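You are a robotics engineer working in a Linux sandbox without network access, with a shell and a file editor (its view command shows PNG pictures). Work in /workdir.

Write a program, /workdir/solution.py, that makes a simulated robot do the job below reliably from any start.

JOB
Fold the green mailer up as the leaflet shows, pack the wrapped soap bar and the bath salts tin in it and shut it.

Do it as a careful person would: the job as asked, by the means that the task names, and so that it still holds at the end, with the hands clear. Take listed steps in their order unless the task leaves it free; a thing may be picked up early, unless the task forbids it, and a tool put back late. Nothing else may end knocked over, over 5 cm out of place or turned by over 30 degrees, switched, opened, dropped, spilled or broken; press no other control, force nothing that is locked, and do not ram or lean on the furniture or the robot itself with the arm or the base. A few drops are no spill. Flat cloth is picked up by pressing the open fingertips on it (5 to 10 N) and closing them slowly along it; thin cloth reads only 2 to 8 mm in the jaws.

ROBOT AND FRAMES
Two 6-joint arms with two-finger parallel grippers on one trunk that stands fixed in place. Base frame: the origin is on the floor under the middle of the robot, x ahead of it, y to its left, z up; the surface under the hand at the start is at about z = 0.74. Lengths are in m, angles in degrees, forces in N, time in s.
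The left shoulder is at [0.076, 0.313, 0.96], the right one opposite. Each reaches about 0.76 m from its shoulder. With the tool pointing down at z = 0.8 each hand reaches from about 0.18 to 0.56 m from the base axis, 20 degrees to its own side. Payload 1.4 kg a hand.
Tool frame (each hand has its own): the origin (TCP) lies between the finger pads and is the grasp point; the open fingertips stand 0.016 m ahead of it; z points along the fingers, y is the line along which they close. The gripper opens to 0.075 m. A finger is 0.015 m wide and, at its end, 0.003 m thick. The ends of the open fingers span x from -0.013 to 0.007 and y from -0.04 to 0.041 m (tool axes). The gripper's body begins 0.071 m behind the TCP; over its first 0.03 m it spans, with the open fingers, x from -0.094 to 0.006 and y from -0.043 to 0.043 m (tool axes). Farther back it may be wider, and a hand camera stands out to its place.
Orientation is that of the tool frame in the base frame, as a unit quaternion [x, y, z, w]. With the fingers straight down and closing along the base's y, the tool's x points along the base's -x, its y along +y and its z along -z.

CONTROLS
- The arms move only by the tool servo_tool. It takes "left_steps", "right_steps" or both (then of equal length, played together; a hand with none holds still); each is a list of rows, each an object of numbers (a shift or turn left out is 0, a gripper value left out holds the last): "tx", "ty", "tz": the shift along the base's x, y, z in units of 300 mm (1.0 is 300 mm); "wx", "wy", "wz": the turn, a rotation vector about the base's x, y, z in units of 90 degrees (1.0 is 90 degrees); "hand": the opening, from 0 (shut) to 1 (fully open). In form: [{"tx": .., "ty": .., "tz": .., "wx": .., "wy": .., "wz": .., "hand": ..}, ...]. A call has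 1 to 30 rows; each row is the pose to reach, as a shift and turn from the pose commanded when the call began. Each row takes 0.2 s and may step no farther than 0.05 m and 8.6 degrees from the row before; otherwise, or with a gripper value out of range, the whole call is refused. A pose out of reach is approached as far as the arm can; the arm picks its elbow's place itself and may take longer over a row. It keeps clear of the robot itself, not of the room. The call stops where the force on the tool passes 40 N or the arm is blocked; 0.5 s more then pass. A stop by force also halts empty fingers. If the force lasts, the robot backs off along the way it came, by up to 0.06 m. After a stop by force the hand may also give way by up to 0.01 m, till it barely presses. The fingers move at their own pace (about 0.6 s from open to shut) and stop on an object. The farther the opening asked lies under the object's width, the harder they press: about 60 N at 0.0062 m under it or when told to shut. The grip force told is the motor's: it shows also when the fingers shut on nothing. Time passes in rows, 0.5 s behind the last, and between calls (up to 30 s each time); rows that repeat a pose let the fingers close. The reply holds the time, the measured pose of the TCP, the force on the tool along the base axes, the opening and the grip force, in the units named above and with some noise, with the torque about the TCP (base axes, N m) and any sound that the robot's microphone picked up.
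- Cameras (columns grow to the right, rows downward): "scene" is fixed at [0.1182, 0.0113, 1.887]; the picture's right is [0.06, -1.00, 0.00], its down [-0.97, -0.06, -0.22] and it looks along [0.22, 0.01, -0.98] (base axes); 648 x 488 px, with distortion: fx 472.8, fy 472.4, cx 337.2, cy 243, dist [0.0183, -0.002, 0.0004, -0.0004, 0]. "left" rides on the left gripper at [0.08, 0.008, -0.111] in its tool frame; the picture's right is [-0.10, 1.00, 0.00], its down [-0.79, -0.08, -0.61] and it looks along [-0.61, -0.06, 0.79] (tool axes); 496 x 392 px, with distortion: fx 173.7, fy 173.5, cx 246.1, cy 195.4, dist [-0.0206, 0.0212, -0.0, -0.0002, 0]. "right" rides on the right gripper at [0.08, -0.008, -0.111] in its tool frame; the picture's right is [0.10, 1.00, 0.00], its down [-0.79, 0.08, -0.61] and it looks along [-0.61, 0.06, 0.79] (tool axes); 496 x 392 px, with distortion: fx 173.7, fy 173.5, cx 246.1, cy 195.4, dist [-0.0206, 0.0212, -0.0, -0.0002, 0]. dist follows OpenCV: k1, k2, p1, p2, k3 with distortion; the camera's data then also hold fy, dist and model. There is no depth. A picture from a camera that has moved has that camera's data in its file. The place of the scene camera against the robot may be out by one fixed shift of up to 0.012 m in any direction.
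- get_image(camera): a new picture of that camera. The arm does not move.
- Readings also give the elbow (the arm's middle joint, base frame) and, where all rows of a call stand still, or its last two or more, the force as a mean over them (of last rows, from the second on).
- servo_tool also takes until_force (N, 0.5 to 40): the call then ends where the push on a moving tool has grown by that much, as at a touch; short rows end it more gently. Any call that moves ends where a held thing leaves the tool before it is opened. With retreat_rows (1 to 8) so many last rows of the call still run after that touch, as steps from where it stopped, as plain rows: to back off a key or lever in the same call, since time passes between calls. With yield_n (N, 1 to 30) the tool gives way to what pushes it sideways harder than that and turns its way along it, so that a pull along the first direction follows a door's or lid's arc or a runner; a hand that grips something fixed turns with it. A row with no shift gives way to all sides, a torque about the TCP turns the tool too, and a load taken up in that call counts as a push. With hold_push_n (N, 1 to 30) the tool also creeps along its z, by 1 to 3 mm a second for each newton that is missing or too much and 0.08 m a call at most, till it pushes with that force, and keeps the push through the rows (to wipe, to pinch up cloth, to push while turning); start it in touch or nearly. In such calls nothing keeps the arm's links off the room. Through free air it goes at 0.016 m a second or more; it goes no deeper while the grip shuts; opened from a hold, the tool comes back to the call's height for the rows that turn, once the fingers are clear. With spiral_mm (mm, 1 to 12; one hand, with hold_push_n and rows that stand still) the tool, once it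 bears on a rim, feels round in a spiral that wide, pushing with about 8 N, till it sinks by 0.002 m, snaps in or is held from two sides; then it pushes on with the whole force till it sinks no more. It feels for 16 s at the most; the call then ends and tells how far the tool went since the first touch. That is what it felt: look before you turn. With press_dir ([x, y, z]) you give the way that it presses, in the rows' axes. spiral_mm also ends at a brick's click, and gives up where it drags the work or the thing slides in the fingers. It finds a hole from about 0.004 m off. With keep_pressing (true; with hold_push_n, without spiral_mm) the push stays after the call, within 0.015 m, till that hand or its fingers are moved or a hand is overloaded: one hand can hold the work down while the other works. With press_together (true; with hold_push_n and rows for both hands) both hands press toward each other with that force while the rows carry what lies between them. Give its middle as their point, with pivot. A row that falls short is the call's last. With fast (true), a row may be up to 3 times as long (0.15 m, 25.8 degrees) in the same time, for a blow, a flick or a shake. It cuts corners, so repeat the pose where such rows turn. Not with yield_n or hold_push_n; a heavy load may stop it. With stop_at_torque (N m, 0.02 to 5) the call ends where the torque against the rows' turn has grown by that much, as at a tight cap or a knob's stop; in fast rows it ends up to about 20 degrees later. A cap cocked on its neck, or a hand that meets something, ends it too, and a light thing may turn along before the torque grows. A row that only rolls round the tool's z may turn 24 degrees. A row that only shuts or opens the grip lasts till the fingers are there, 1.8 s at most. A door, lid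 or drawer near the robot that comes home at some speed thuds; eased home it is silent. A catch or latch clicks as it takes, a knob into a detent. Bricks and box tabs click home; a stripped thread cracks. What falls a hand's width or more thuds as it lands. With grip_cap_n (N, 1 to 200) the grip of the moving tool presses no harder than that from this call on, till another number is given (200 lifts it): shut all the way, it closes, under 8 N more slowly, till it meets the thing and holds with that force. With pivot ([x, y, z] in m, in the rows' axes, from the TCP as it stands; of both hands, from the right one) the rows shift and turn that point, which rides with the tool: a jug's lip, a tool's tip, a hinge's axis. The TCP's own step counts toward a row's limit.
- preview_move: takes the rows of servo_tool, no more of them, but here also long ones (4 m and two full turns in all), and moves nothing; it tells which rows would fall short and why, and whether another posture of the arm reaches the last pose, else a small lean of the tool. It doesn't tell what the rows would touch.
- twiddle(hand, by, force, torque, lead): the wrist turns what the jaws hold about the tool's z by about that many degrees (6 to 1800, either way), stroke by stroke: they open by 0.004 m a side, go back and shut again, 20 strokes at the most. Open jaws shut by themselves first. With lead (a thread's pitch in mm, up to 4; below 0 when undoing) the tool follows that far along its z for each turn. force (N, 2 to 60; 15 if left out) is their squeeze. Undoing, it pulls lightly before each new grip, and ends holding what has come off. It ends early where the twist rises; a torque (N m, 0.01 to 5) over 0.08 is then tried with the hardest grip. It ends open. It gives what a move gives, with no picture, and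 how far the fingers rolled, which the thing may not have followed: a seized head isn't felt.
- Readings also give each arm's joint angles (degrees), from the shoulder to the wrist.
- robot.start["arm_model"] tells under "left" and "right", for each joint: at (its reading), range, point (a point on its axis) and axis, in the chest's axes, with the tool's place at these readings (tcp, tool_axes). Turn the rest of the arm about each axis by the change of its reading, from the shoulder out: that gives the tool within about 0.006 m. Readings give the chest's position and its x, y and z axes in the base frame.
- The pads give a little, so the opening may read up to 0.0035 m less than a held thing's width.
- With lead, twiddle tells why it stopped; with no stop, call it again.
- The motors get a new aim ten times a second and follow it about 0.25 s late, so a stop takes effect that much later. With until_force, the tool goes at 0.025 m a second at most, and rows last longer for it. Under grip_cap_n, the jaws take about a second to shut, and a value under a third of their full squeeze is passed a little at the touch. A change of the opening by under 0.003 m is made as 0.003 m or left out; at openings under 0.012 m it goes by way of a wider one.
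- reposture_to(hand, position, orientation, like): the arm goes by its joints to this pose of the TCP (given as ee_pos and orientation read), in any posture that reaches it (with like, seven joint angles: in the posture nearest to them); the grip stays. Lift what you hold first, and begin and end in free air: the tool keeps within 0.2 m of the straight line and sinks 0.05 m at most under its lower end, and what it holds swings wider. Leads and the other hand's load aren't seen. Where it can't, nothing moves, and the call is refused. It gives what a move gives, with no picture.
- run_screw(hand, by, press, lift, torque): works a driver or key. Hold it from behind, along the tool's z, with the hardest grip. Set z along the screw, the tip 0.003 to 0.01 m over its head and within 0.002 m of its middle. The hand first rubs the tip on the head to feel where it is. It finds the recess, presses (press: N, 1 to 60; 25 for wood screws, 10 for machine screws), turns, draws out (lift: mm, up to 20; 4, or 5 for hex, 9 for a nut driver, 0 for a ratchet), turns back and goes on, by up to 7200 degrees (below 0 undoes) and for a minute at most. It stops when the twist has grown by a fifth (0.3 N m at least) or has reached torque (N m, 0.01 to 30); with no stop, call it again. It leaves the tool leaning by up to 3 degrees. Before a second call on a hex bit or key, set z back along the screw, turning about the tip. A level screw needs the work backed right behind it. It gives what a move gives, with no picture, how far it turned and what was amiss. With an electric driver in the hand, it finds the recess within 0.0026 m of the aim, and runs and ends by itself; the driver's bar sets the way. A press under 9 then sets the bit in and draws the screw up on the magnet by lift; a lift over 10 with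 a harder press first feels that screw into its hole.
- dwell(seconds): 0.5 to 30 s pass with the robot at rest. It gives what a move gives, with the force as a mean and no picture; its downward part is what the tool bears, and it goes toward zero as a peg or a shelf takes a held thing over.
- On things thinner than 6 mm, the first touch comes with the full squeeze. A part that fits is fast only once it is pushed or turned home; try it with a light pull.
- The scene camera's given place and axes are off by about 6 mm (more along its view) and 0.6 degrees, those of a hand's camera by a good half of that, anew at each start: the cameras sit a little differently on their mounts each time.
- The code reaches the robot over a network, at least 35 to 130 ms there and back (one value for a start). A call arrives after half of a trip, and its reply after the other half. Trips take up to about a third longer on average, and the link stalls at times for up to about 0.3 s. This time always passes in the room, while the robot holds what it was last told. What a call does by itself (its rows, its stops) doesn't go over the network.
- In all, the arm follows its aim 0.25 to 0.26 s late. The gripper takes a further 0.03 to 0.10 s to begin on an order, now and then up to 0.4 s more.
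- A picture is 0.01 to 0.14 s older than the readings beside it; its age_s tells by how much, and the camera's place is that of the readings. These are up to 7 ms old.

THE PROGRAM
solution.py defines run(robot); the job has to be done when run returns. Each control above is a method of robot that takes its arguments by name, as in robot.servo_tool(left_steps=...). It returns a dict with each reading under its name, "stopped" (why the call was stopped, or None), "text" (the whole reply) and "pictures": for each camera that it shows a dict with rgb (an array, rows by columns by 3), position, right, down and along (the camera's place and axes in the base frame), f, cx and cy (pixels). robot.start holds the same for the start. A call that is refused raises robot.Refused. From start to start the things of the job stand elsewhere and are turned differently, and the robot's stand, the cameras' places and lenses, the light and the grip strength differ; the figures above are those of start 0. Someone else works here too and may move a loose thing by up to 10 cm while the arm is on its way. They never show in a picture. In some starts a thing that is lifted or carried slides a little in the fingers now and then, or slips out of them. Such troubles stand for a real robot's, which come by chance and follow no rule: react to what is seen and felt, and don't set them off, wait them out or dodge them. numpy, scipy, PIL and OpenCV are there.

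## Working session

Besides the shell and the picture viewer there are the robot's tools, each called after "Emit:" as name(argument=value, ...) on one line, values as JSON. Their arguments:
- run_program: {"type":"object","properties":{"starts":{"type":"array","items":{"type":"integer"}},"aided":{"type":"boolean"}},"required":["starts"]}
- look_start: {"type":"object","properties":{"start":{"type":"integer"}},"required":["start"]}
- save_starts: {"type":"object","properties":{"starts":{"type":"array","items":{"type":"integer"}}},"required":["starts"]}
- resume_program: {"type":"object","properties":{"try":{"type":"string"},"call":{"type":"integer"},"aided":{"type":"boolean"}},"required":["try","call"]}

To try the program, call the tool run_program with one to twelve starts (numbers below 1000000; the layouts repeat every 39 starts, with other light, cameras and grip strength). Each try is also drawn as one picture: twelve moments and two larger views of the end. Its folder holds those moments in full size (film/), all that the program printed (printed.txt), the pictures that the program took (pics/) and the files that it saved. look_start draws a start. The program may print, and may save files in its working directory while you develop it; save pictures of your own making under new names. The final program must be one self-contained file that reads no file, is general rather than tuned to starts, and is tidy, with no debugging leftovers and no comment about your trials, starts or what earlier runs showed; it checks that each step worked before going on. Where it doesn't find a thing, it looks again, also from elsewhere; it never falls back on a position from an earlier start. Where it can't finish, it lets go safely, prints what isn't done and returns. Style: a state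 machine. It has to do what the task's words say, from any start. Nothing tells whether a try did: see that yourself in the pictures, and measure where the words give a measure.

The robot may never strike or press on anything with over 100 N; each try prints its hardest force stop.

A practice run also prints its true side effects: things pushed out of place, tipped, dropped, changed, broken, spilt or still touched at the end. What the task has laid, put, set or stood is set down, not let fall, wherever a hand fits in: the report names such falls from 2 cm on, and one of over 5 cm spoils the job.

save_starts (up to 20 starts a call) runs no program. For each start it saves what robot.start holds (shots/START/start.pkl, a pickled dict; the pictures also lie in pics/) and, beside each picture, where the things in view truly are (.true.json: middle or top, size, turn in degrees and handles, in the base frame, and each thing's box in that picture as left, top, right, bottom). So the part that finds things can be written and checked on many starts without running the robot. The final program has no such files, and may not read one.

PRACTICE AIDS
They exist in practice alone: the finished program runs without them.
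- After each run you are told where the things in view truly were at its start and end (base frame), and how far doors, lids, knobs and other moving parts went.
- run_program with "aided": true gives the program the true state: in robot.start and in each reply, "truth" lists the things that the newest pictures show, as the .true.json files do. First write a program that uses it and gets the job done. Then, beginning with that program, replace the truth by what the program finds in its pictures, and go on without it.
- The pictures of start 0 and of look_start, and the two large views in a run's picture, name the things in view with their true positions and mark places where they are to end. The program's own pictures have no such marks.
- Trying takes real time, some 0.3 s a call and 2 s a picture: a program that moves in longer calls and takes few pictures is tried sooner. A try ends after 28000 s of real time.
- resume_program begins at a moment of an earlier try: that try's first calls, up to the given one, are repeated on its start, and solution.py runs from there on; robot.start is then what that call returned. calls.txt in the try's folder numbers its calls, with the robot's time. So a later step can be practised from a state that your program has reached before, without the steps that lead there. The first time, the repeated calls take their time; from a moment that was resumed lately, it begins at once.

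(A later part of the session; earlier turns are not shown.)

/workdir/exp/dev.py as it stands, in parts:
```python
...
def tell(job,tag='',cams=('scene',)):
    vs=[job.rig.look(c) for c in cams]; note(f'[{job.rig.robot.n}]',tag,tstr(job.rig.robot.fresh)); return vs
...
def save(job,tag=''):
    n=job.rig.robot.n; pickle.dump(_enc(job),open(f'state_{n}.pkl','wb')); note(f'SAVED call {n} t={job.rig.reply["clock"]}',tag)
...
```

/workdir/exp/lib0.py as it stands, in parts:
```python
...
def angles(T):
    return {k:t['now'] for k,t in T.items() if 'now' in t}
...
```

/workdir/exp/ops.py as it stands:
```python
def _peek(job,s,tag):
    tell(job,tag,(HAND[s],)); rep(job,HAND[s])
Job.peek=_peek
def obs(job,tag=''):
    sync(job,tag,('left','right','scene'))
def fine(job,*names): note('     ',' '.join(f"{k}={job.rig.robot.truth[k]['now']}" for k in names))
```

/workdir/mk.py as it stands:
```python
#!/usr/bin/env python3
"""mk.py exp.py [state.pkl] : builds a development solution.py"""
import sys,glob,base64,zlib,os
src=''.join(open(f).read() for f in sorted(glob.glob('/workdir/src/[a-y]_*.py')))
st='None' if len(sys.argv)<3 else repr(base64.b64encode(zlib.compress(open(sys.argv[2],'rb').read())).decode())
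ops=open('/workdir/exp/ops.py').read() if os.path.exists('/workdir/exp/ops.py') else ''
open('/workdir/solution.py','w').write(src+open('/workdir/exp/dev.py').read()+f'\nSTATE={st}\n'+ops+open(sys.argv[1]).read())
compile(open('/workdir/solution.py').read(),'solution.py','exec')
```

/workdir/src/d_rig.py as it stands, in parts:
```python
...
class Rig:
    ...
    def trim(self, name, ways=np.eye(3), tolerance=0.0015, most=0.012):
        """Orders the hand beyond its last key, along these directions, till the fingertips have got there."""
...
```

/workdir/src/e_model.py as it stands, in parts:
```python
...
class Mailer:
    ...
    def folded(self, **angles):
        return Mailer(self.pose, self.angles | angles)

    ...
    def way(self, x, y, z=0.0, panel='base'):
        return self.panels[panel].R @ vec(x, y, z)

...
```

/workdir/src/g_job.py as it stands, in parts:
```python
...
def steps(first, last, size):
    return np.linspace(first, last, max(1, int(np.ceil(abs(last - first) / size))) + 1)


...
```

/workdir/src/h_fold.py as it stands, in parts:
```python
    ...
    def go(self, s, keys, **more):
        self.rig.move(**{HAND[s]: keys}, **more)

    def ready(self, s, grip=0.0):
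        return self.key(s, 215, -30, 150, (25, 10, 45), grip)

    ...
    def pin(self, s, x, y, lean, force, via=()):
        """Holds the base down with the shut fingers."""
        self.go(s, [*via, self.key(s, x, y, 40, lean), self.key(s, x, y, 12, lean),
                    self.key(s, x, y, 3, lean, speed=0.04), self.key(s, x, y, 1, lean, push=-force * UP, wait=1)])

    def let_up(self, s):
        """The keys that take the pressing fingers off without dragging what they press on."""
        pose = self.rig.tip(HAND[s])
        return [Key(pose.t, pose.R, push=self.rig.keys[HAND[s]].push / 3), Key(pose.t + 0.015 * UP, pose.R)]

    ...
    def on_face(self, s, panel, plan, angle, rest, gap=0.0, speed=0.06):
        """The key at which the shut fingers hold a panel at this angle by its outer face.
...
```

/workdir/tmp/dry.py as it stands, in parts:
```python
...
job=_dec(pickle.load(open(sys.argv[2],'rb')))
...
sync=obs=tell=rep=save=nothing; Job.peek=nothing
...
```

Emit:
resume_program(try="063_start8", call=199, aided=true)

```text
start 8: the program ran to its end; ended at 349 s after 14 calls; force stops 0; side effects: pillow box is still touched; picture: runs/067_start8/film.png
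truly, at the start (base frame, m): green mailer middle [0.437, -0.01, 0.741], turned -93.0 degrees; wrapped soap bar middle [0.572, 0.149, 0.749], turned -123.0 degrees; green mailer inside top [0.441, -0.011, 0.742], turned -93.0 degrees; bath salts tin middle [0.582, -0.338, 0.749], turned 94.0 degrees; green mailer left inner wall middle [0.447, 0.178, 0.741], turned to 0.0 degrees (shut 90.0, open 0.0); green mailer left wall top middle [0.445, 0.145, 0.741], turned to 0.0 degrees (shut 90.0, open 0.0); green mailer right inner wall middle [0.428, -0.198, 0.741], turned to 0.0 degrees (shut 90.0, open 0.0); green mailer left front ear middle [0.358, 0.107, 0.741], turned to -0.0 degrees (shut 90.0, open 0.0); green mailer left outer wall middle [0.443, 0.111, 0.741], turned to -0.0 degrees (shut 90.0, open 0.0); green mailer right wall top middle [0.43, -0.165, 0.741], turned to 0.0 degrees (shut 90.0, open 0.0)
truly, at the end (base frame, m): green mailer middle [0.374, 0.012, 0.741], turned -89.0 degrees; wrapped soap bar middle [0.558, 0.168, 0.749], turned -155.0 degrees; green mailer inside top [0.378, 0.012, 0.742], turned -89.0 degrees; bath salts tin middle [0.582, -0.338, 0.749], turned 94.0 degrees; green mailer front wall middle [0.314, 0.011, 0.771], turned to 82.9 degrees (shut 90.0, open 0.0); green mailer left outer wall middle [0.372, 0.134, 0.741], turned to 0.4 degrees (shut 90.0, open 0.0); green mailer left front ear middle [0.308, 0.124, 0.77], turned to -9.9 degrees (shut 90.0, open 0.0); green mailer back wall middle [0.435, 0.013, 0.772], turned to 80.7 degrees (shut 90.0, open 0.0); green mailer left back ear middle [0.443, 0.124, 0.768], turned to -25.5 degrees (shut 90.0, open 0.0); green mailer left wall top middle [0.371, 0.167, 0.741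], turned to 0.0 degrees (shut 90.0, open 0.0); green mailer right front ear middle [0.34, -0.081, 0.773], turned to 81.5 degrees (shut 90.0, open 0.0); green mailer left inner wall middle [0.371, 0.2, 0.742], turned to -0.0 degrees (shut 90.0, open 0.0); green mailer right back ear middle [0.412, -0.079, 0.774], turned to 83.4 degrees (shut 90.0, open 0.0); green mailer lid middle [0.471, 0.013, 0.847], turned to -25.7 degrees (shut 90.0, open 0.0); green mailer right wall top middle [0.376, -0.119, 0.791], turned to 37.8 degrees (shut 90.0, open 0.0); green mailer right inner wall middle [0.375, -0.09, 0.804], turned to 72.2 degrees (shut 90.0, open 0.0)
truly, parts that move: green mailer left inner wall turns from 90 (shut) to 0 (open) degrees: 0 at the start, 0 to 0 on the way, -0 at the end; green mailer left wall top turns from 90 (shut) to 0 (open) degrees: 0 at the start, 0 to 0 on the way, 0 at the end; green mailer right inner wall turns from 90 (shut) to 0 (open) degrees: 0 at the start, 0 to 106.2 on the way, 72.2 at the end; green mailer left front ear turns from 90 (shut) to 0 (open) degrees: -0 at the start, -9.9 to -0 on the way, -9.9 at the end; green mailer left outer wall turns from 90 (shut) to 0 (open) degrees: -0 at the start, -0 to 0.4 on the way, 0.4 at the end; green mailer right wall top turns from 90 (shut) to 0 (open) degrees: 0 at the start, 0 to 74 on the way, 37.8 at the end; green mailer right outer wall turns from 90 (shut) to 0 (open) degrees: 89.8 at the start, 89 to 89.8 on the way, 89 at the end; green mailer right back ear turns from 90 (shut) to 0 (open) degrees: 90 at the start, 83.4 to 90 on the way, 83.4 at the end
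```

```bash
cd /workdir && ./lg 170; cat > exp/e52.py <<'E'
def main(job):
    rig=job.rig; s=1; tell(job,'',('right',)); fine(job,'outerR','topR','innerR')
    for t in (10,30,30,30):
        rig.robot.dwell(seconds=t); tell(job,f'dwell {t}',('right',)); fine(job,'outerR','topR','innerR')
E
./mk.py exp/e52.py runs/066_start8/state_212.pkl
```

```text
== /workdir/runs/067_start8
[201] open, pressed M [0.373, 0.012, 0.741] yaw -89.0 tilt 0 front=83 back=83 lid=-26 outerR=90 topR=73 innerR=105 earFR=90 earBR=90 wingR=9 earFL=-10 earBL=-26
   [201]  right tip [ 0.3899 -0.0699  0.7578] box [72.7 25.1 16.8] err [-4.4 15.9  3.8] [1.8 0.7 2.4] F [-5.8, 1.5, 25.6] w 0.0296
      outerR=89.6 topR=73.4 innerR=105.3
[203] lifted M [0.373, 0.012, 0.741] yaw -89.0 tilt 0 front=83 back=83 lid=-26 outerR=89 topR=59 innerR=100 earFR=89 earBR=89 wingR=9 earFL=-10 earBL=-26
   [203]  right tip [ 0.393  -0.0804  0.7693] box [83.  28.5 28.3] err [-1.4  3.  -1.7] [0.4 0.2 0.5] F [0.0, -0.2, -4.3] w 0.0348
      outerR=89.0 topR=59.4 innerR=100.3
[207] free M [0.373, 0.012, 0.741] yaw -89.0 tilt 0 front=83 back=81 lid=-26 topR=38 innerR=72 earFR=82 earBR=83 earFL=-10 earBL=-26 wingL=1
      outerR=89.0 topR=37.8 innerR=72.2
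SAVED call 207 t=277.3 
[209] dwell 10 M [0.374, 0.012, 0.741] yaw -89.0 tilt 0 front=83 back=81 lid=-26 topR=38 innerR=72 earFR=82 earBR=83 earFL=-10 earBL=-26 wingL=1
      outerR=89.0 topR=37.8 innerR=72.2
[211] dwell 30 M [0.374, 0.012, 0.741] yaw -89.0 tilt 0 front=83 back=81 lid=-26 topR=38 innerR=72 earFR=82 earBR=83 earFL=-10 earBL=-26 wingL=1
      outerR=89.0 topR=37.8 innerR=72.2
[213] dwell 30 M [0.374, 0.012, 0.741] yaw -89.0 tilt 0 front=83 back=81 lid=-26 topR=38 innerR=72 earFR=82 earBR=83 earFL=-10 earBL=-26 wingL=1
      outerR=89.0 topR=37.8 innerR=72.2
SAVED call 213 t=277.3 end
```

Emit:
resume_program(try="066_start8", call=212, aided=true)

```text
start 8: the program ran to its end; ended at 387 s after 9 calls; force stops 1, the hardest at 43 N; side effects: pillow box is still touched; picture: runs/068_start8/film.png
truly, at the start (base frame, m): green mailer middle [0.437, -0.01, 0.741], turned -93.0 degrees; wrapped soap bar middle [0.572, 0.149, 0.749], turned -123.0 degrees; green mailer inside top [0.441, -0.011, 0.742], turned -93.0 degrees; bath salts tin middle [0.582, -0.338, 0.749], turned 94.0 degrees; green mailer left inner wall middle [0.447, 0.178, 0.741], turned to 0.0 degrees (shut 90.0, open 0.0); green mailer left wall top middle [0.445, 0.145, 0.741], turned to 0.0 degrees (shut 90.0, open 0.0); green mailer right inner wall middle [0.428, -0.198, 0.741], turned to 0.0 degrees (shut 90.0, open 0.0); green mailer left front ear middle [0.358, 0.107, 0.741], turned to -0.0 degrees (shut 90.0, open 0.0); green mailer left outer wall middle [0.443, 0.111, 0.741], turned to -0.0 degrees (shut 90.0, open 0.0); green mailer right wall top middle [0.43, -0.165, 0.741], turned to 0.0 degrees (shut 90.0, open 0.0)
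truly, at the end (base frame, m): green mailer middle [0.374, 0.012, 0.741], turned -89.0 degrees; wrapped soap bar middle [0.558, 0.168, 0.749], turned -155.0 degrees; green mailer inside top [0.378, 0.012, 0.742], turned -89.0 degrees; bath salts tin middle [0.582, -0.338, 0.749], turned 94.0 degrees; green mailer front wall middle [0.314, 0.011, 0.771], turned to 83.7 degrees (shut 90.0, open 0.0); green mailer left outer wall middle [0.371, 0.134, 0.741], turned to 0.4 degrees (shut 90.0, open 0.0); green mailer left front ear middle [0.308, 0.123, 0.77], turned to -9.9 degrees (shut 90.0, open 0.0); green mailer back wall middle [0.433, 0.013, 0.772], turned to 83.1 degrees (shut 90.0, open 0.0); green mailer left back ear middle [0.442, 0.124, 0.769], turned to -25.7 degrees (shut 90.0, open 0.0); green mailer left wall top middle [0.371, 0.167, 0.741], turned to 0.0 degrees (shut 90.0, open 0.0); green mailer right inner wall middle [0.375, -0.074, 0.774], turned to 104.6 degrees (shut 90.0, open 0.0); green mailer right front ear middle [0.341, -0.077, 0.773], turned to 89.5 degrees (shut 90.0, open 0.0); green mailer right outer wall middle [0.375, -0.079, 0.772], turned to 89.7 degrees (shut 90.0, open 0.0); green mailer left inner wall middle [0.37, 0.2, 0.742], turned to -0.0 degrees (shut 90.0, open 0.0); green mailer right wall top middle [0.375, -0.077, 0.804], turned to 74.6 degrees (shut 90.0, open 0.0); green mailer right back ear middle [0.41, -0.076, 0.773], turned to 89.5 degrees (shut 90.0, open 0.0)
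truly, parts that move: green mailer left inner wall turns from 90 (shut) to 0 (open) degrees: 0 at the start, 0 to 0 on the way, -0 at the end; green mailer left wall top turns from 90 (shut) to 0 (open) degrees: 0 at the start, 0 to 0 on the way, 0 at the end; green mailer right inner wall turns from 90 (shut) to 0 (open) degrees: 0 at the start, 0 to 104.6 on the way, 104.6 at the end; green mailer left front ear turns from 90 (shut) to 0 (open) degrees: -0 at the start, -9.9 to -0 on the way, -9.9 at the end; green mailer left outer wall turns from 90 (shut) to 0 (open) degrees: -0 at the start, -0 to 0.4 on the way, 0.4 at the end; green mailer right wall top turns from 90 (shut) to 0 (open) degrees: 0 at the start, 0 to 84 on the way, 74.6 at the end; green mailer right outer wall turns from 90 (shut) to 0 (open) degrees: 89.5 at the start, 89.5 to 89.9 on the way, 89.7 at the end; green mailer right back ear turns from 90 (shut) to 0 (open) degrees: 89.4 at the start, 89.4 to 89.9 on the way, 89.5 at the end
```

```bash
cd /workdir && ./lg 170
```

```text
== /workdir/runs/068_start8
[213]  M [0.374, 0.012, 0.741] yaw -89.0 tilt 0 front=84 back=84 lid=-26 outerR=90 topR=76 innerR=104 earFR=90 earBR=90 earFL=-10 earBL=-26
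      outerR=89.6 topR=75.6 innerR=103.5
[215] dwell 10 M [0.374, 0.012, 0.741] yaw -89.0 tilt 0 front=84 back=84 lid=-26 outerR=90 topR=75 innerR=104 earFR=90 earBR=90 earFL=-10 earBL=-26
      outerR=89.6 topR=75.3 innerR=103.9
[217] dwell 30 M [0.374, 0.012, 0.741] yaw -89.0 tilt 0 front=84 back=83 lid=-26 outerR=90 topR=75 innerR=104 earFR=90 earBR=90 earFL=-10 earBL=-26
      outerR=89.6 topR=74.9 innerR=104.3
[219] dwell 30 M [0.374, 0.012, 0.741] yaw -89.0 tilt 0 front=84 back=83 lid=-26 outerR=90 topR=75 innerR=104 earFR=90 earBR=90 earFL=-10 earBL=-26
      outerR=89.6 topR=74.7 innerR=104.5
[221] dwell 30 M [0.374, 0.012, 0.741] yaw -89.0 tilt 0 front=84 back=83 lid=-26 outerR=90 topR=75 innerR=105 earFR=90 earBR=90 earFL=-10 earBL=-26
      outerR=89.7 topR=74.6 innerR=104.6
SAVED call 221 t=284.0 end
```

```bash
cd /workdir && cat > exp/e53.py <<'E'
FRONT={10:(14,4,90,55,-106),40:(18,12,90,55,-106),90:(24,20,90,55,-106),130:(28,25,90,55,-104)}
def main(job):
    rig=job.rig; s=1; sync(job)
    job.go(s,[job.ready(s)])
    job.pin(-s,45,18,(20,0,90),16,job.let_up(-s)); obs(job,'pinned'); save(job)
    for end,hold in ((148,10),(148,30),(160,1),(160,10),(170,10)):
        r=job.box.angles['front']; k=job.on_face(s,'front',FRONT,r-6,r,gap=6)
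        job.go(s,[k]+[job.on_face(s,'front',FRONT,a,r) for a in steps(r,end,10)]); rig.trim('right',job.box.folded(front=end).way(0,0,1,'front')[None])
        job.peek(s,f'pressed {end}')
        if 'DRY' not in globals(): rig.robot.dwell(seconds=hold)
        job.go(s,[job.on_face(s,'front',FRONT,a,95,speed=0.05) for a in steps(end,72,10)]); sync(job,f'after {end} {hold}',('right',))
        if 'DRY' in globals(): break
E
python3 tmp/dry.py exp/e53.py runs/057_start8/state_121.pkl; ./mk.py exp/e53.py runs/057_start8/state_121.pkl
```

```text
main:4 r rows 7 room 39@0  
pin:743 l rows 10 room 55@4  lid6@9 back6@9
main:8 r rows 25 room 34@22 arm 5@24 !!! front2@19 earFR3@24
main:11 r rows 9 room 34@2 arm 5@0 !!! front2@4 earFR3@0
time 13
```

Emit:
resume_program(try="057_start8", call=121, aided=true)

```text
start 8: the program ran to its end; ended at 266 s after 37 calls; force stops 0; side effects: pillow box is still touched; picture: runs/069_start8/film.png
truly, at the start (base frame, m): green mailer middle [0.437, -0.01, 0.741], turned -93.0 degrees; wrapped soap bar middle [0.572, 0.149, 0.749], turned -123.0 degrees; green mailer inside top [0.441, -0.011, 0.742], turned -93.0 degrees; bath salts tin middle [0.582, -0.338, 0.749], turned 94.0 degrees; green mailer left inner wall middle [0.447, 0.178, 0.741], turned to 0.0 degrees (shut 90.0, open 0.0); green mailer left wall top middle [0.445, 0.145, 0.741], turned to 0.0 degrees (shut 90.0, open 0.0); green mailer right inner wall middle [0.428, -0.198, 0.741], turned to 0.0 degrees (shut 90.0, open 0.0); green mailer left front ear middle [0.358, 0.107, 0.741], turned to -0.0 degrees (shut 90.0, open 0.0); green mailer left outer wall middle [0.443, 0.111, 0.741], turned to -0.0 degrees (shut 90.0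, open 0.0); green mailer right wall top middle [0.43, -0.165, 0.741], turned to 0.0 degrees (shut 90.0, open 0.0)
truly, at the end (base frame, m): green mailer middle [0.375, 0.012, 0.741], turned -89.0 degrees; wrapped soap bar middle [0.558, 0.168, 0.749], turned -155.0 degrees; green mailer inside top [0.379, 0.012, 0.742], turned -89.0 degrees; bath salts tin middle [0.582, -0.338, 0.749], turned 94.0 degrees; green mailer right front ear middle [0.307, -0.094, 0.773], turned to -47.2 degrees (shut 90.0, open 0.0); green mailer back wall middle [0.436, 0.013, 0.772], turned to 80.7 degrees (shut 90.0, open 0.0); green mailer left outer wall middle [0.373, 0.134, 0.741], turned to 0.5 degrees (shut 90.0, open 0.0); green mailer front wall middle [0.324, 0.012, 0.771], turned to 99.6 degrees (shut 90.0, open 0.0); green mailer left back ear middle [0.445, 0.124, 0.768], turned to -25.6 degrees (shut 90.0, open 0.0); green mailer left front ear middle [0.304, 0.117, 0.773], turned to -47.2 degrees (shut 90.0, open 0.0); green mailer left wall top middle [0.373, 0.168, 0.742], turned to -0.0 degrees (shut 90.0, open 0.0); green mailer right outer wall middle [0.376, -0.11, 0.741], turned to 0.4 degrees (shut 90.0, open 0.0); green mailer lid middle [0.472, 0.013, 0.847], turned to -25.1 degrees (shut 90.0, open 0.0); green mailer left lid wing middle [0.471, 0.119, 0.849], turned to 1.2 degrees (shut 90.0, open 0.0); green mailer right wall top middle [0.377, -0.143, 0.741], turned to -0.1 degrees (shut 90.0, open 0.0); green mailer left inner wall middle [0.372, 0.2, 0.742], turned to -0.0 degrees (shut 90.0, open 0.0)
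truly, parts that move: green mailer left inner wall turns from 90 (shut) to 0 (open) degrees: 0 at the start, 0 to 0 on the way, -0 at the end; green mailer left wall top turns from 90 (shut) to 0 (open) degrees: 0 at the start, 0 to 0 on the way, -0 at the end; green mailer right inner wall turns from 90 (shut) to 0 (open) degrees: 0 at the start, -0.1 to 0 on the way, -0.1 at the end; green mailer left front ear turns from 90 (shut) to 0 (open) degrees: -0 at the start, -82 to -0 on the way, -47.2 at the end; green mailer left outer wall turns from 90 (shut) to 0 (open) degrees: -0 at the start, -0 to 0.5 on the way, 0.5 at the end; green mailer right wall top turns from 90 (shut) to 0 (open) degrees: 0 at the start, -0.1 to 0 on the way, -0.1 at the end; green mailer right front ear turns from 90 (shut) to 0 (open) degrees: -0 at the start, -82 to -0 on the way, -47.2 at the end; green mailer right outer wall turns from 90 (shut) to 0 (open) degrees: -0 at the start, -0 to 0.4 on the way, 0.4 at the end
```

```bash
cd /workdir && ./lg 170
```

```text
== /workdir/runs/069_start8
[122]  M [0.372, 0.01, 0.741] yaw -91.0 tilt 0 front=84 back=81 lid=-24 earFR=-10 earBR=-26 wingR=9 earFL=-10 earBL=-26 wingL=1
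[127] pinned M [0.37, 0.01, 0.741] yaw -91.0 tilt 0 front=84 back=81 lid=-24 earBR=-26 earFL=-10 earBL=-26 wingL=1
SAVED call 127 t=165.8 
[130] pressed 148 M [0.37, 0.01, 0.741] yaw -91.0 tilt 0 front=151 back=81 lid=-24 earFR=-28 earBR=-26 earFL=-28 earBL=-26
   [130]  right tip [ 0.3432 -0.0544  0.7673] box [ 57.7 -21.4  26.3] err [-5.1 -2.5 -0.8] [-0.7  0.4 -0. ] F [-7.6, -2.5, 9.0] w 0.0
[133] after 148 10 M [0.37, 0.01, 0.741] yaw -91.0 tilt 0 front=91 back=81 lid=-24 earFR=-19 earFL=-19 earBL=-26 wingL=1
[136] pressed 148 M [0.37, 0.01, 0.741] yaw -91.0 tilt 0 front=152 back=81 lid=-24 earFR=-35 earBR=-26 earFL=-35 earBL=-26
   [136]  right tip [ 0.3433 -0.0538  0.7667] box [ 57.1 -21.1  25.7] err [-4.7 -2.  -1.7] [-0.4  0.6  0.1] F [-7.9, -3.1, 5.5] w 0.0
[139] after 148 30 M [0.371, 0.01, 0.741] yaw -91.0 tilt 0 front=92 back=81 lid=-24 earFR=-22 earFL=-22 earBL=-26 wingL=1
[142] pressed 160 M [0.371, 0.01, 0.741] yaw -91.0 tilt 0 front=163 back=81 lid=-24 earFR=-73 earBR=-26 earFL=-73 earBL=-26
   [142]  right tip [ 0.3483 -0.0536  0.7589] box [ 56.8 -17.3  17.9] err [-6.3 -1.6  0.9] [-0.6  0.6  0.2] F [-7.6, -2.7, 11.0] w 0.0
[145] after 160 1 M [0.371, 0.01, 0.741] yaw -91.0 tilt 0 front=96 back=81 lid=-24 earFR=-38 earFL=-38 earBL=-26 wingL=1
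[147] pressed 160 M [0.371, 0.01, 0.741] yaw -91.0 tilt 0 front=162 back=81 lid=-24 earFR=-72 earBR=-26 earFL=-72 earBL=-26
   [147]  right tip [ 0.3478 -0.0541  0.7593] box [ 57.3 -17.7  18.3] err [-5.7 -2.1 -1.4] [-0.3  0.7 -0.2] F [-7.7, -3.9, 9.2] w 0.0
[150] after 160 10 M [0.371, 0.011, 0.741] yaw -91.0 tilt 0 front=97 back=81 lid=-24 earFR=-43 earFL=-43 earBL=-26 wingL=1
[155] pressed 170 M [0.374, 0.012, 0.741] yaw -90.0 tilt 0 front=166 back=81 lid=-25 earFR=-82 earBR=-26 outerL=0 earFL=-82 earBL=-26
   [155]  right tip [ 0.3522 -0.0511  0.7545] box [ 55.1 -13.5  13.5] err [-6.  0. 12.] [-0.1 -0.1  0.3] F [-15.7, -9.4, 27.9] w 0.0
[158] after 170 10 M [0.375, 0.012, 0.741] yaw -89.0 tilt 0 front=100 back=81 lid=-25 earFR=-47 outerL=0 earFL=-47 earBL=-26 wingL=1
SAVED call 158 t=266.4 end
```

```bash
cd /workdir && ls && wc -l src/*.py exp/dev.py exp/ops.py tmp/plan.py tmp/dry.py && cat src/a_geo.py src/b_cam.py src/c_arm.py src/d_rig.py
```

```text
exp
last
lg
mk.py
pics
runs
shots
solution.py
src
start0
tmp
  106 src/a_geo.py
   53 src/b_cam.py
  110 src/c_arm.py
  140 src/d_rig.py
   95 src/e_model.py
  153 src/f_see.py
   58 src/g_job.py
   87 src/h_fold.py
   76 exp/dev.py
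    6 exp/ops.py
  157 tmp/plan.py
   42 tmp/dry.py
 1083 total
import numpy as np
import cv2
from scipy.optimize import least_squares
from scipy.spatial.transform import Rotation

TABLE = 0.740                 # height of the table top
CARD = 0.002                  # thickness of the board
SIDES = ('left', 'right')
UP = np.array([0.0, 0.0, 1.0])
DOWN = np.diag([-1.0, 1.0, -1.0])      # fingers straight down, camera toward the robot


class Trouble(Exception):
    """A step did not work."""


# ---------------------------------------------------------------- geometry

def vec(*a):
    return np.array(a, float)


def mm(*a):
    return np.array(a, float) / 1000


def unit(v):
    return np.asarray(v, float) / (np.linalg.norm(v) + 1e-12)


def skew(a):
    return np.array([[0, -a[2], a[1]], [a[2], 0, -a[0]], [-a[1], a[0], 0]], float)


def spin(w):
    """Rotation matrix of a rotation vector."""
    return cv2.Rodrigues(np.asarray(w, float))[0]


def rotvec(R):
    return Rotation.from_matrix(R).as_rotvec()


def turn(axis, degrees):
    return spin(unit(axis) * np.radians(degrees))


def rx(degrees):
    return turn((1, 0, 0), degrees)


def ry(degrees):
    return turn((0, 1, 0), degrees)


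def rz(degrees):
    return turn((0, 0, 1), degrees)


def wrap(degrees):
    return (degrees + 180) % 360 - 180


def heading(v):
    return np.degrees(np.arctan2(v[1], v[0]))


def aim(z, x):
    """The tool's axes with the fingers along z and the camera side toward x."""
    z = unit(z)
    x = unit(np.asarray(x, float) - z * np.dot(x, z))
    return np.column_stack([x, np.cross(z, x), z])


class Pose:
    """A rigid transform; pose @ pose chains them, pose(points) maps points."""

    def __init__(self, t=(0, 0, 0), R=None):
        self.t = np.array(t, float)
        self.R = np.eye(3) if R is None else R

    def __matmul__(self, other):
        return Pose(self.R @ other.t + self.t, self.R @ other.R)

    def __call__(self, points):
        return points @ self.R.T + self.t

    def inverse(self):
        return Pose(-self.R.T @ self.t, self.R.T)

    def nudged(self, x):
        """Shifted by x[:3] and turned about its origin by x[3:], in the outer axes."""
        return Pose(self.t + x[:3], spin(x[3:]) @ self.R)

    def minus(self, other):
        return np.r_[self.t - other.t, rotvec(self.R @ other.R.T)]


def sin(degrees):
    return np.sin(np.radians(degrees))


def cos(degrees):
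    return np.cos(np.radians(degrees))


# ---------------------------------------------------------------- pictures

class View:
    """A picture with its lens and its camera's pose."""

    def __init__(self, picture, name):
        self.name = name
        self.rgb = picture['rgb']
        self.h, self.w = self.rgb.shape[:2]
        axes = np.column_stack([picture['right'], picture['down'], picture['along']])
        self.told = Pose(picture['position'], Rotation.from_matrix(axes).as_matrix())
        self.pose = self.told
        self.f = vec(picture['f'], picture.get('fy', picture['f']))
        self.c = vec(picture['cx'], picture['cy'])
        self.k = np.array(picture.get('dist', np.zeros(5)), float)
        self.colour = self.rgb.astype(np.float32)
        soft = cv2.GaussianBlur(self.colour, (0, 0), 0.7)
        self.soft = soft
        self.green = (soft[..., 1] - (soft[..., 0] + soft[..., 2]) / 2) / (soft.sum(-1) + 30)

    def lens(self, P):
        z = np.maximum(P[..., 2], 1e-3)
        x, y = np.clip(P[..., 0] / z, -2.2, 2.2), np.clip(P[..., 1] / z, -2.2, 2.2)
        r2, k = x * x + y * y, self.k
        g = 1 + r2 * (k[0] + r2 * (k[1] + r2 * k[4]))
        u = x * g + 2 * k[2] * x * y + k[3] * (r2 + 2 * x * x)
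        v = y * g + k[2] * (r2 + 2 * y * y) + 2 * k[3] * x * y
        return np.stack([u, v], -1) * self.f + self.c

    def project(self, points, pose=None):
        pose = pose or self.pose
        return self.lens((points - pose.t) @ pose.R)

    def inside(self, uv, border=0):
        return (uv >= border).all(-1) & (uv <= vec(self.w, self.h) - 1 - border).all(-1)

    def rays(self, uv):
        K = np.array([[self.f[0], 0, self.c[0]], [0, self.f[1], self.c[1]], [0, 0, 1]])
        flat = cv2.undistortPointsIter(np.asarray(uv, float).reshape(-1, 1, 2), K, self.k, None, None,
                                       (cv2.TERM_CRITERIA_COUNT, 20, 0)).reshape(-1, 2)
        return np.column_stack([flat, np.ones(len(flat))]) @ self.pose.R.T

    def on_level(self, uv, z):
        rays = self.rays(uv)
        return self.pose.t + rays * ((z - self.pose.t[2]) / rays[:, 2])[:, None]


def sample(image, uv):
    """The image's values at an array of places of shape (rows, columns, 2)."""
    uv = uv.astype(np.float32)
    return cv2.remap(image, uv[..., 0], uv[..., 1], cv2.INTER_LINEAR, borderMode=cv2.BORDER_REPLICATE)


# ---------------------------------------------------------------- the arms

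JOINTS = [0, 1, 3, 4, 5, 6]                       # the joints that exist, of the seven that are read
STIFFNESS = vec(80, 80, 80, 10, 10, 10)           # N m per radian
PLAY = np.radians([0.15, 0.04, 0.0, 0.05, 0.15, 0.13])
TIP = Pose(mm(0, 0, 16))                          # the end of the fingers, from the TCP
OPENING = 0.075
BODY_FRONT, BODY_TOP = 0.172, 0.852               # the robot's own platform, which the hands keep clear of
HAND_BALLS = np.array([mm(0, 0, 0, 6), mm(80, 0, -127, 24), mm(-10, 40, -90, 8), mm(-10, -40, -90, 8),
                       mm(-90, 40, -90, 8), mm(-90, -40, -90, 8), mm(-44, 0, -150, 38), mm(-44, 0, -250, 38)])


class Arm:
    """One arm's kinematics, and the difference between where it is read to be and where it is."""

    def __init__(self, name, start):
        model, chest = start['arm_model'][name], np.array(start['chest position'])
        self.name = name
        self.side = 1 if name == 'left' else -1
        self.at = np.radians(model['at'])[JOINTS]
        self.range = np.radians(model['range'])[JOINTS]
        self.points = np.array(model['point'])[JOINTS] + chest
        self.axes = np.array([unit(a) for a in np.array(model['axis'])[JOINTS]])
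        self.cross = [skew(a) for a in self.axes]
        self.cross2 = [K @ K for K in self.cross]
        self.tcp = Pose(np.array(model['tcp']) + chest,
                        Rotation.from_matrix(np.transpose(model['tool_axes'])).as_matrix())
        self.ordered = self.reading(start)
        self.q = self.solve(self.ordered, self.at)[0]
        self.told_mount = self.ordered.inverse() @ View(start['pictures'][name], name).told
        self.lag = np.zeros(6)
        self.opening = start[name + '_width']
        self.errors = np.zeros(16)                # joint zeros, camera mount, sag
        self.tip_in_camera = self.told_mount.inverse() @ TIP

    def reading(self, reply):
        return Pose(reply[self.name + '_ee_pos'], Rotation.from_quat(reply[self.name + '_orientation']).as_matrix())

    def chain(self, q):
        """The TCP's pose, and each joint's point and axis."""
        R, t, points, axes = np.eye(3), np.zeros(3), np.zeros((6, 3)), np.zeros((6, 3))
        sines, cosines = np.sin(q - self.at), np.cos(q - self.at)
        for i in range(6):
            points[i], axes[i] = R @ self.points[i] + t, R @ self.axes[i]
            R = R @ (np.eye(3) + sines[i] * self.cross[i] + (1 - cosines[i]) * self.cross2[i])
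            t = points[i] - R @ self.points[i]
        return Pose(t, R) @ self.tcp, points, axes

    def solve(self, goal, q):
        """Joint angles near q that put the TCP at the goal, and by how far they miss it."""
        q = q.copy()
        for _ in range(50):
            pose, points, axes = self.chain(q)
            miss = np.r_[goal.t - pose.t, 0.2 * cv2.Rodrigues(goal.R @ pose.R.T)[0].ravel()]
            if np.linalg.norm(miss) < 2e-5:
                break
            J = np.vstack([np.cross(axes, pose.t - points).T, 0.2 * axes.T])
            step = np.linalg.solve(J.T @ J + 1e-6 * np.eye(6), J.T @ miss)
            q += step * min(1, 0.3 / np.abs(step).max())
            q = np.clip(q, self.range[:, 0] - 0.5, self.range[:, 1] + 0.5)
            q[2] = max(q[2], 0.0)
        return q, np.linalg.norm(miss)

    def weight(self, q):
        """The share of a full load that gravity puts on each joint."""
        pose, points, axes = self.chain(q)
        centres = np.array([(points[1] + points[2]) / 2, (points[2] + points[3]) / 2, points[4], pose(mm(-45, 0, -100))])
        masses = vec(1.5, 1.0, 0.7, 0.6)
        torque = [axes[j] @ np.cross(masses[k:] @ (centres[k:] - points[j]), -9.8 * UP)
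                  for j, k in enumerate((0, 0, 1, 2, 3, 3))]
        return np.array(torque) / vec(1, 6, 4, 1, 1, 1)

    def slack(self, q, errors):
        """True joint angles less those that are read."""
        return errors[:6] + self.weight(q) * np.r_[0, np.radians([0.15, 0.8, 0.4, 0.8]) + errors[12:], 0]

    def mount(self, errors):
        return self.told_mount.nudged(errors[6:12])

    def camera_pose(self, q, lag, errors=None):
        errors = self.errors if errors is None else errors
        return self.chain(q + self.slack(q, errors) - PLAY * lag)[0] @ self.mount(errors)

    def tip_pose(self, q=None):
        """Where the fingertips truly are."""
        return self.camera_pose(self.q if q is None else q, self.lag) @ self.tip_in_camera

    def angles_for(self, tip, q):
        """The readings at which the fingertips truly stand at this pose, and the room left to the joints' ends."""
        goal = tip @ (self.mount(self.errors) @ self.tip_in_camera).inverse()
        true, miss = self.solve(goal, q + self.errors[:6])
        q = true - self.slack(true, self.errors)
        room = np.degrees(np.minimum(q - self.range[:, 0], self.range[:, 1] - q).min())
        balls = tip(HAND_BALLS[:, :3]) - HAND_BALLS[:, 3:]
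        clear = np.maximum(balls[:, 0] - BODY_FRONT, balls[:, 2] - BODY_TOP).min()
        return q, (min(room, clear * 1000) if miss < 1e-3 else -90.0)

    def order_for(self, q, lag):
        """The order that leaves the joints at q, when each comes there in the sense of lag."""
        load = self.weight(q)
        friction = vec(0.30, 0.27, 0.0, 0.48, 0.58, 0.58) + vec(0, 0.58, 0.63, 0.25, 0.9, 0) * np.abs(load)
        droop = vec(0, 0.06, 0.04, 0.3, 1.1, 0) * load
        return q + np.radians(friction * lag - droop)

    def give(self, q, force):
        """The joint orders beyond the arm's place that make the fingertips push with this force."""
        pose, points, axes = self.chain(q)
        return np.cross(axes, pose(TIP.t) - points) @ force / STIFFNESS


# ---------------------------------------------------------------- moving

class Key:
    """A pose of the fingertips on a path, with the opening (m) and the push (N) to have there."""

    def __init__(self, t, R, grip=None, push=(0, 0, 0), wait=0, speed=None):
        self.pose = Pose(t, R)
        self.grip, self.push, self.wait, self.speed = grip, np.array(push, float), wait, speed


class Rig:
    """Both arms, moved by the true place of their fingertips, and the cameras."""

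    def __init__(self, robot):
        self.robot = robot
        self.reply = robot.start
        self.arms = {name: Arm(name, robot.start) for name in SIDES}
        self.keys = {name: self.here(name) for name in SIDES}
        self.scene_pose = View(robot.start['pictures']['scene'], 'scene').told
        self.clicks = 0

    def tip(self, name):
        return self.arms[name].tip_pose()

    def here(self, name):
        pose = self.tip(name)
        return Key(pose.t, pose.R)

    def width(self, name):
        return self.reply[name + '_width']

    def look(self, name):
        view = View(self.robot.get_image(camera=name)['pictures'][name], name)
        if name == 'scene':
            view.pose = self.scene_pose
        else:
            arm = self.arms[name]
            view.q, view.lag = arm.solve(view.told @ arm.told_mount.inverse(), arm.q)[0], arm.lag.copy()
            view.pose = arm.camera_pose(view.q, view.lag)
        return view

    def rows(self, paths, speed):
        """The paths cut into rows of 0.2 s: for each hand a list of (pose, grip, push)."""
        rows = {name: [] for name in paths}
        last = {name: self.keys[name] for name in paths}
        for i in range(max(len(path) for path in paths.values())):
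            keys = {name: path[min(i, len(path) - 1)] for name, path in paths.items()}
            steps = {name: keys[name].pose.minus(last[name].pose) for name in paths}
            pace = 0.2 * min(key.speed or speed for key in keys.values())
            count = max(max(np.linalg.norm(s[:3]) / pace, np.linalg.norm(s[3:]) / min(0.12, 8 * pace))
                        for s in steps.values())
            count, wait = max(1, int(np.ceil(count))), max(key.wait for key in keys.values())
            for name, key in keys.items():
                for k in [*range(1, count + 1), *[count] * wait]:
                    share = k / count
                    rows[name].append((last[name].pose.nudged(steps[name] * share), key.grip,
                                       last[name].push + (key.push - last[name].push) * share))
            last = keys
        return rows

    def room(self, name, keys, q=None):
        """The least room (degrees) that the joints have to their ends at these keys."""
        arm, least = self.arms[name], 90.0
        q = arm.q if q is None else q
        for key in keys:
            q, room = arm.angles_for(key.pose, q)
            least = min(least, room)
        return least

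    def orders(self, name, rows):
        """TCP orders for these rows, with the joints' friction and the push allowed for."""
        arm = self.arms[name]
        q, lag, orders = arm.q, arm.lag.copy(), []
        for pose, grip, push in rows:
            new, room = arm.angles_for(pose, q)
            if room < 1.5:
                raise Trouble(f'the {name} hand cannot reach {np.round(pose.t, 3)}')
            moving = np.abs(new - q) > 3e-4
            lag = np.where(moving, np.sign(new - q), lag)
            q = np.where(moving, new, q)
            orders.append((arm.chain(arm.order_for(new, lag) + arm.give(new, push))[0], grip))
        arm.lag = lag
        return orders

    def move(self, speed=0.15, settle=1, squeeze=None, **paths):
        """Takes the hands through their keys together; squeeze (N) caps their grip from now on."""
        paths = {name: path if isinstance(path, list) else [path] for name, path in paths.items()}
        rows = self.rows(paths, speed)
        orders = {name: self.orders(name, r + r[-1:] * settle) for name, r in rows.items()}
        for name, path in paths.items():
            self.keys[name] = path[-1]
        self.send(orders, {'grip_cap_n': squeeze} if squeeze else {})

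    def trim(self, name, ways=np.eye(3), tolerance=0.0015, most=0.012):
        """Orders the hand beyond its last key, along these directions, till the fingertips have got there."""
        key, extra = self.keys[name], np.zeros(3)
        for _ in range(3):
            miss = (ways @ (key.pose.t - self.tip(name).t)) @ ways
            if np.linalg.norm(miss) < tolerance:
                break
            extra += 0.8 * miss
            extra *= min(1, most / np.linalg.norm(extra))
            self.move(**{name: Key(key.pose.t + extra, key.pose.R, push=key.push)})

    def send(self, orders, options):
        split = {name: [] for name in orders}
        last = {name: self.arms[name].ordered for name in orders}
        for row in zip(*orders.values()):
            steps = [pose.minus(last[name]) for name, (pose, _) in zip(orders, row)]
            count = int(max(max(np.linalg.norm(s[:3]) / 0.048, np.linalg.norm(s[3:]) / 0.145) for s in steps)) + 1
            for name, step, (pose, grip) in zip(orders, steps, row):
                split[name] += [(last[name].nudged(step * k / count), grip) for k in range(1, count + 1)]
                last[name] = pose
        total = len(next(iter(split.values())))
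        for first in range(0, total, 30):
            call = dict(options)
            for name, rows in split.items():
                arm, steps = self.arms[name], []
                for pose, grip in rows[first:first + 30]:
                    step = pose.minus(arm.ordered) / np.repeat([0.3, np.pi / 2], 3)
                    steps.append(dict(zip(('tx', 'ty', 'tz', 'wx', 'wy', 'wz'), map(float, step))))
                    if grip is not None:
                        steps[-1]['hand'] = float(np.clip(grip / OPENING, 0, 1))
                call[name + '_steps'] = steps
                arm.ordered = pose
            self.take(self.robot.servo_tool(**call))
            short = 'out of reach' in self.reply['text']
            if self.reply['stopped'] or short:
                for name in split:
                    self.arms[name].ordered = self.arms[name].reading(self.reply)
                    self.keys[name] = self.here(name)
                raise Trouble(f"a move was stopped: {self.reply['stopped'] or 'out of reach'}")

    def take(self, reply):
        self.reply = reply
        self.clicks += reply['text'].lower().count('click')
        for arm in self.arms.values():
            arm.q = arm.solve(arm.reading(reply), np.radians(reply[arm.name + '_joint angles'])[JOINTS])[0]
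```

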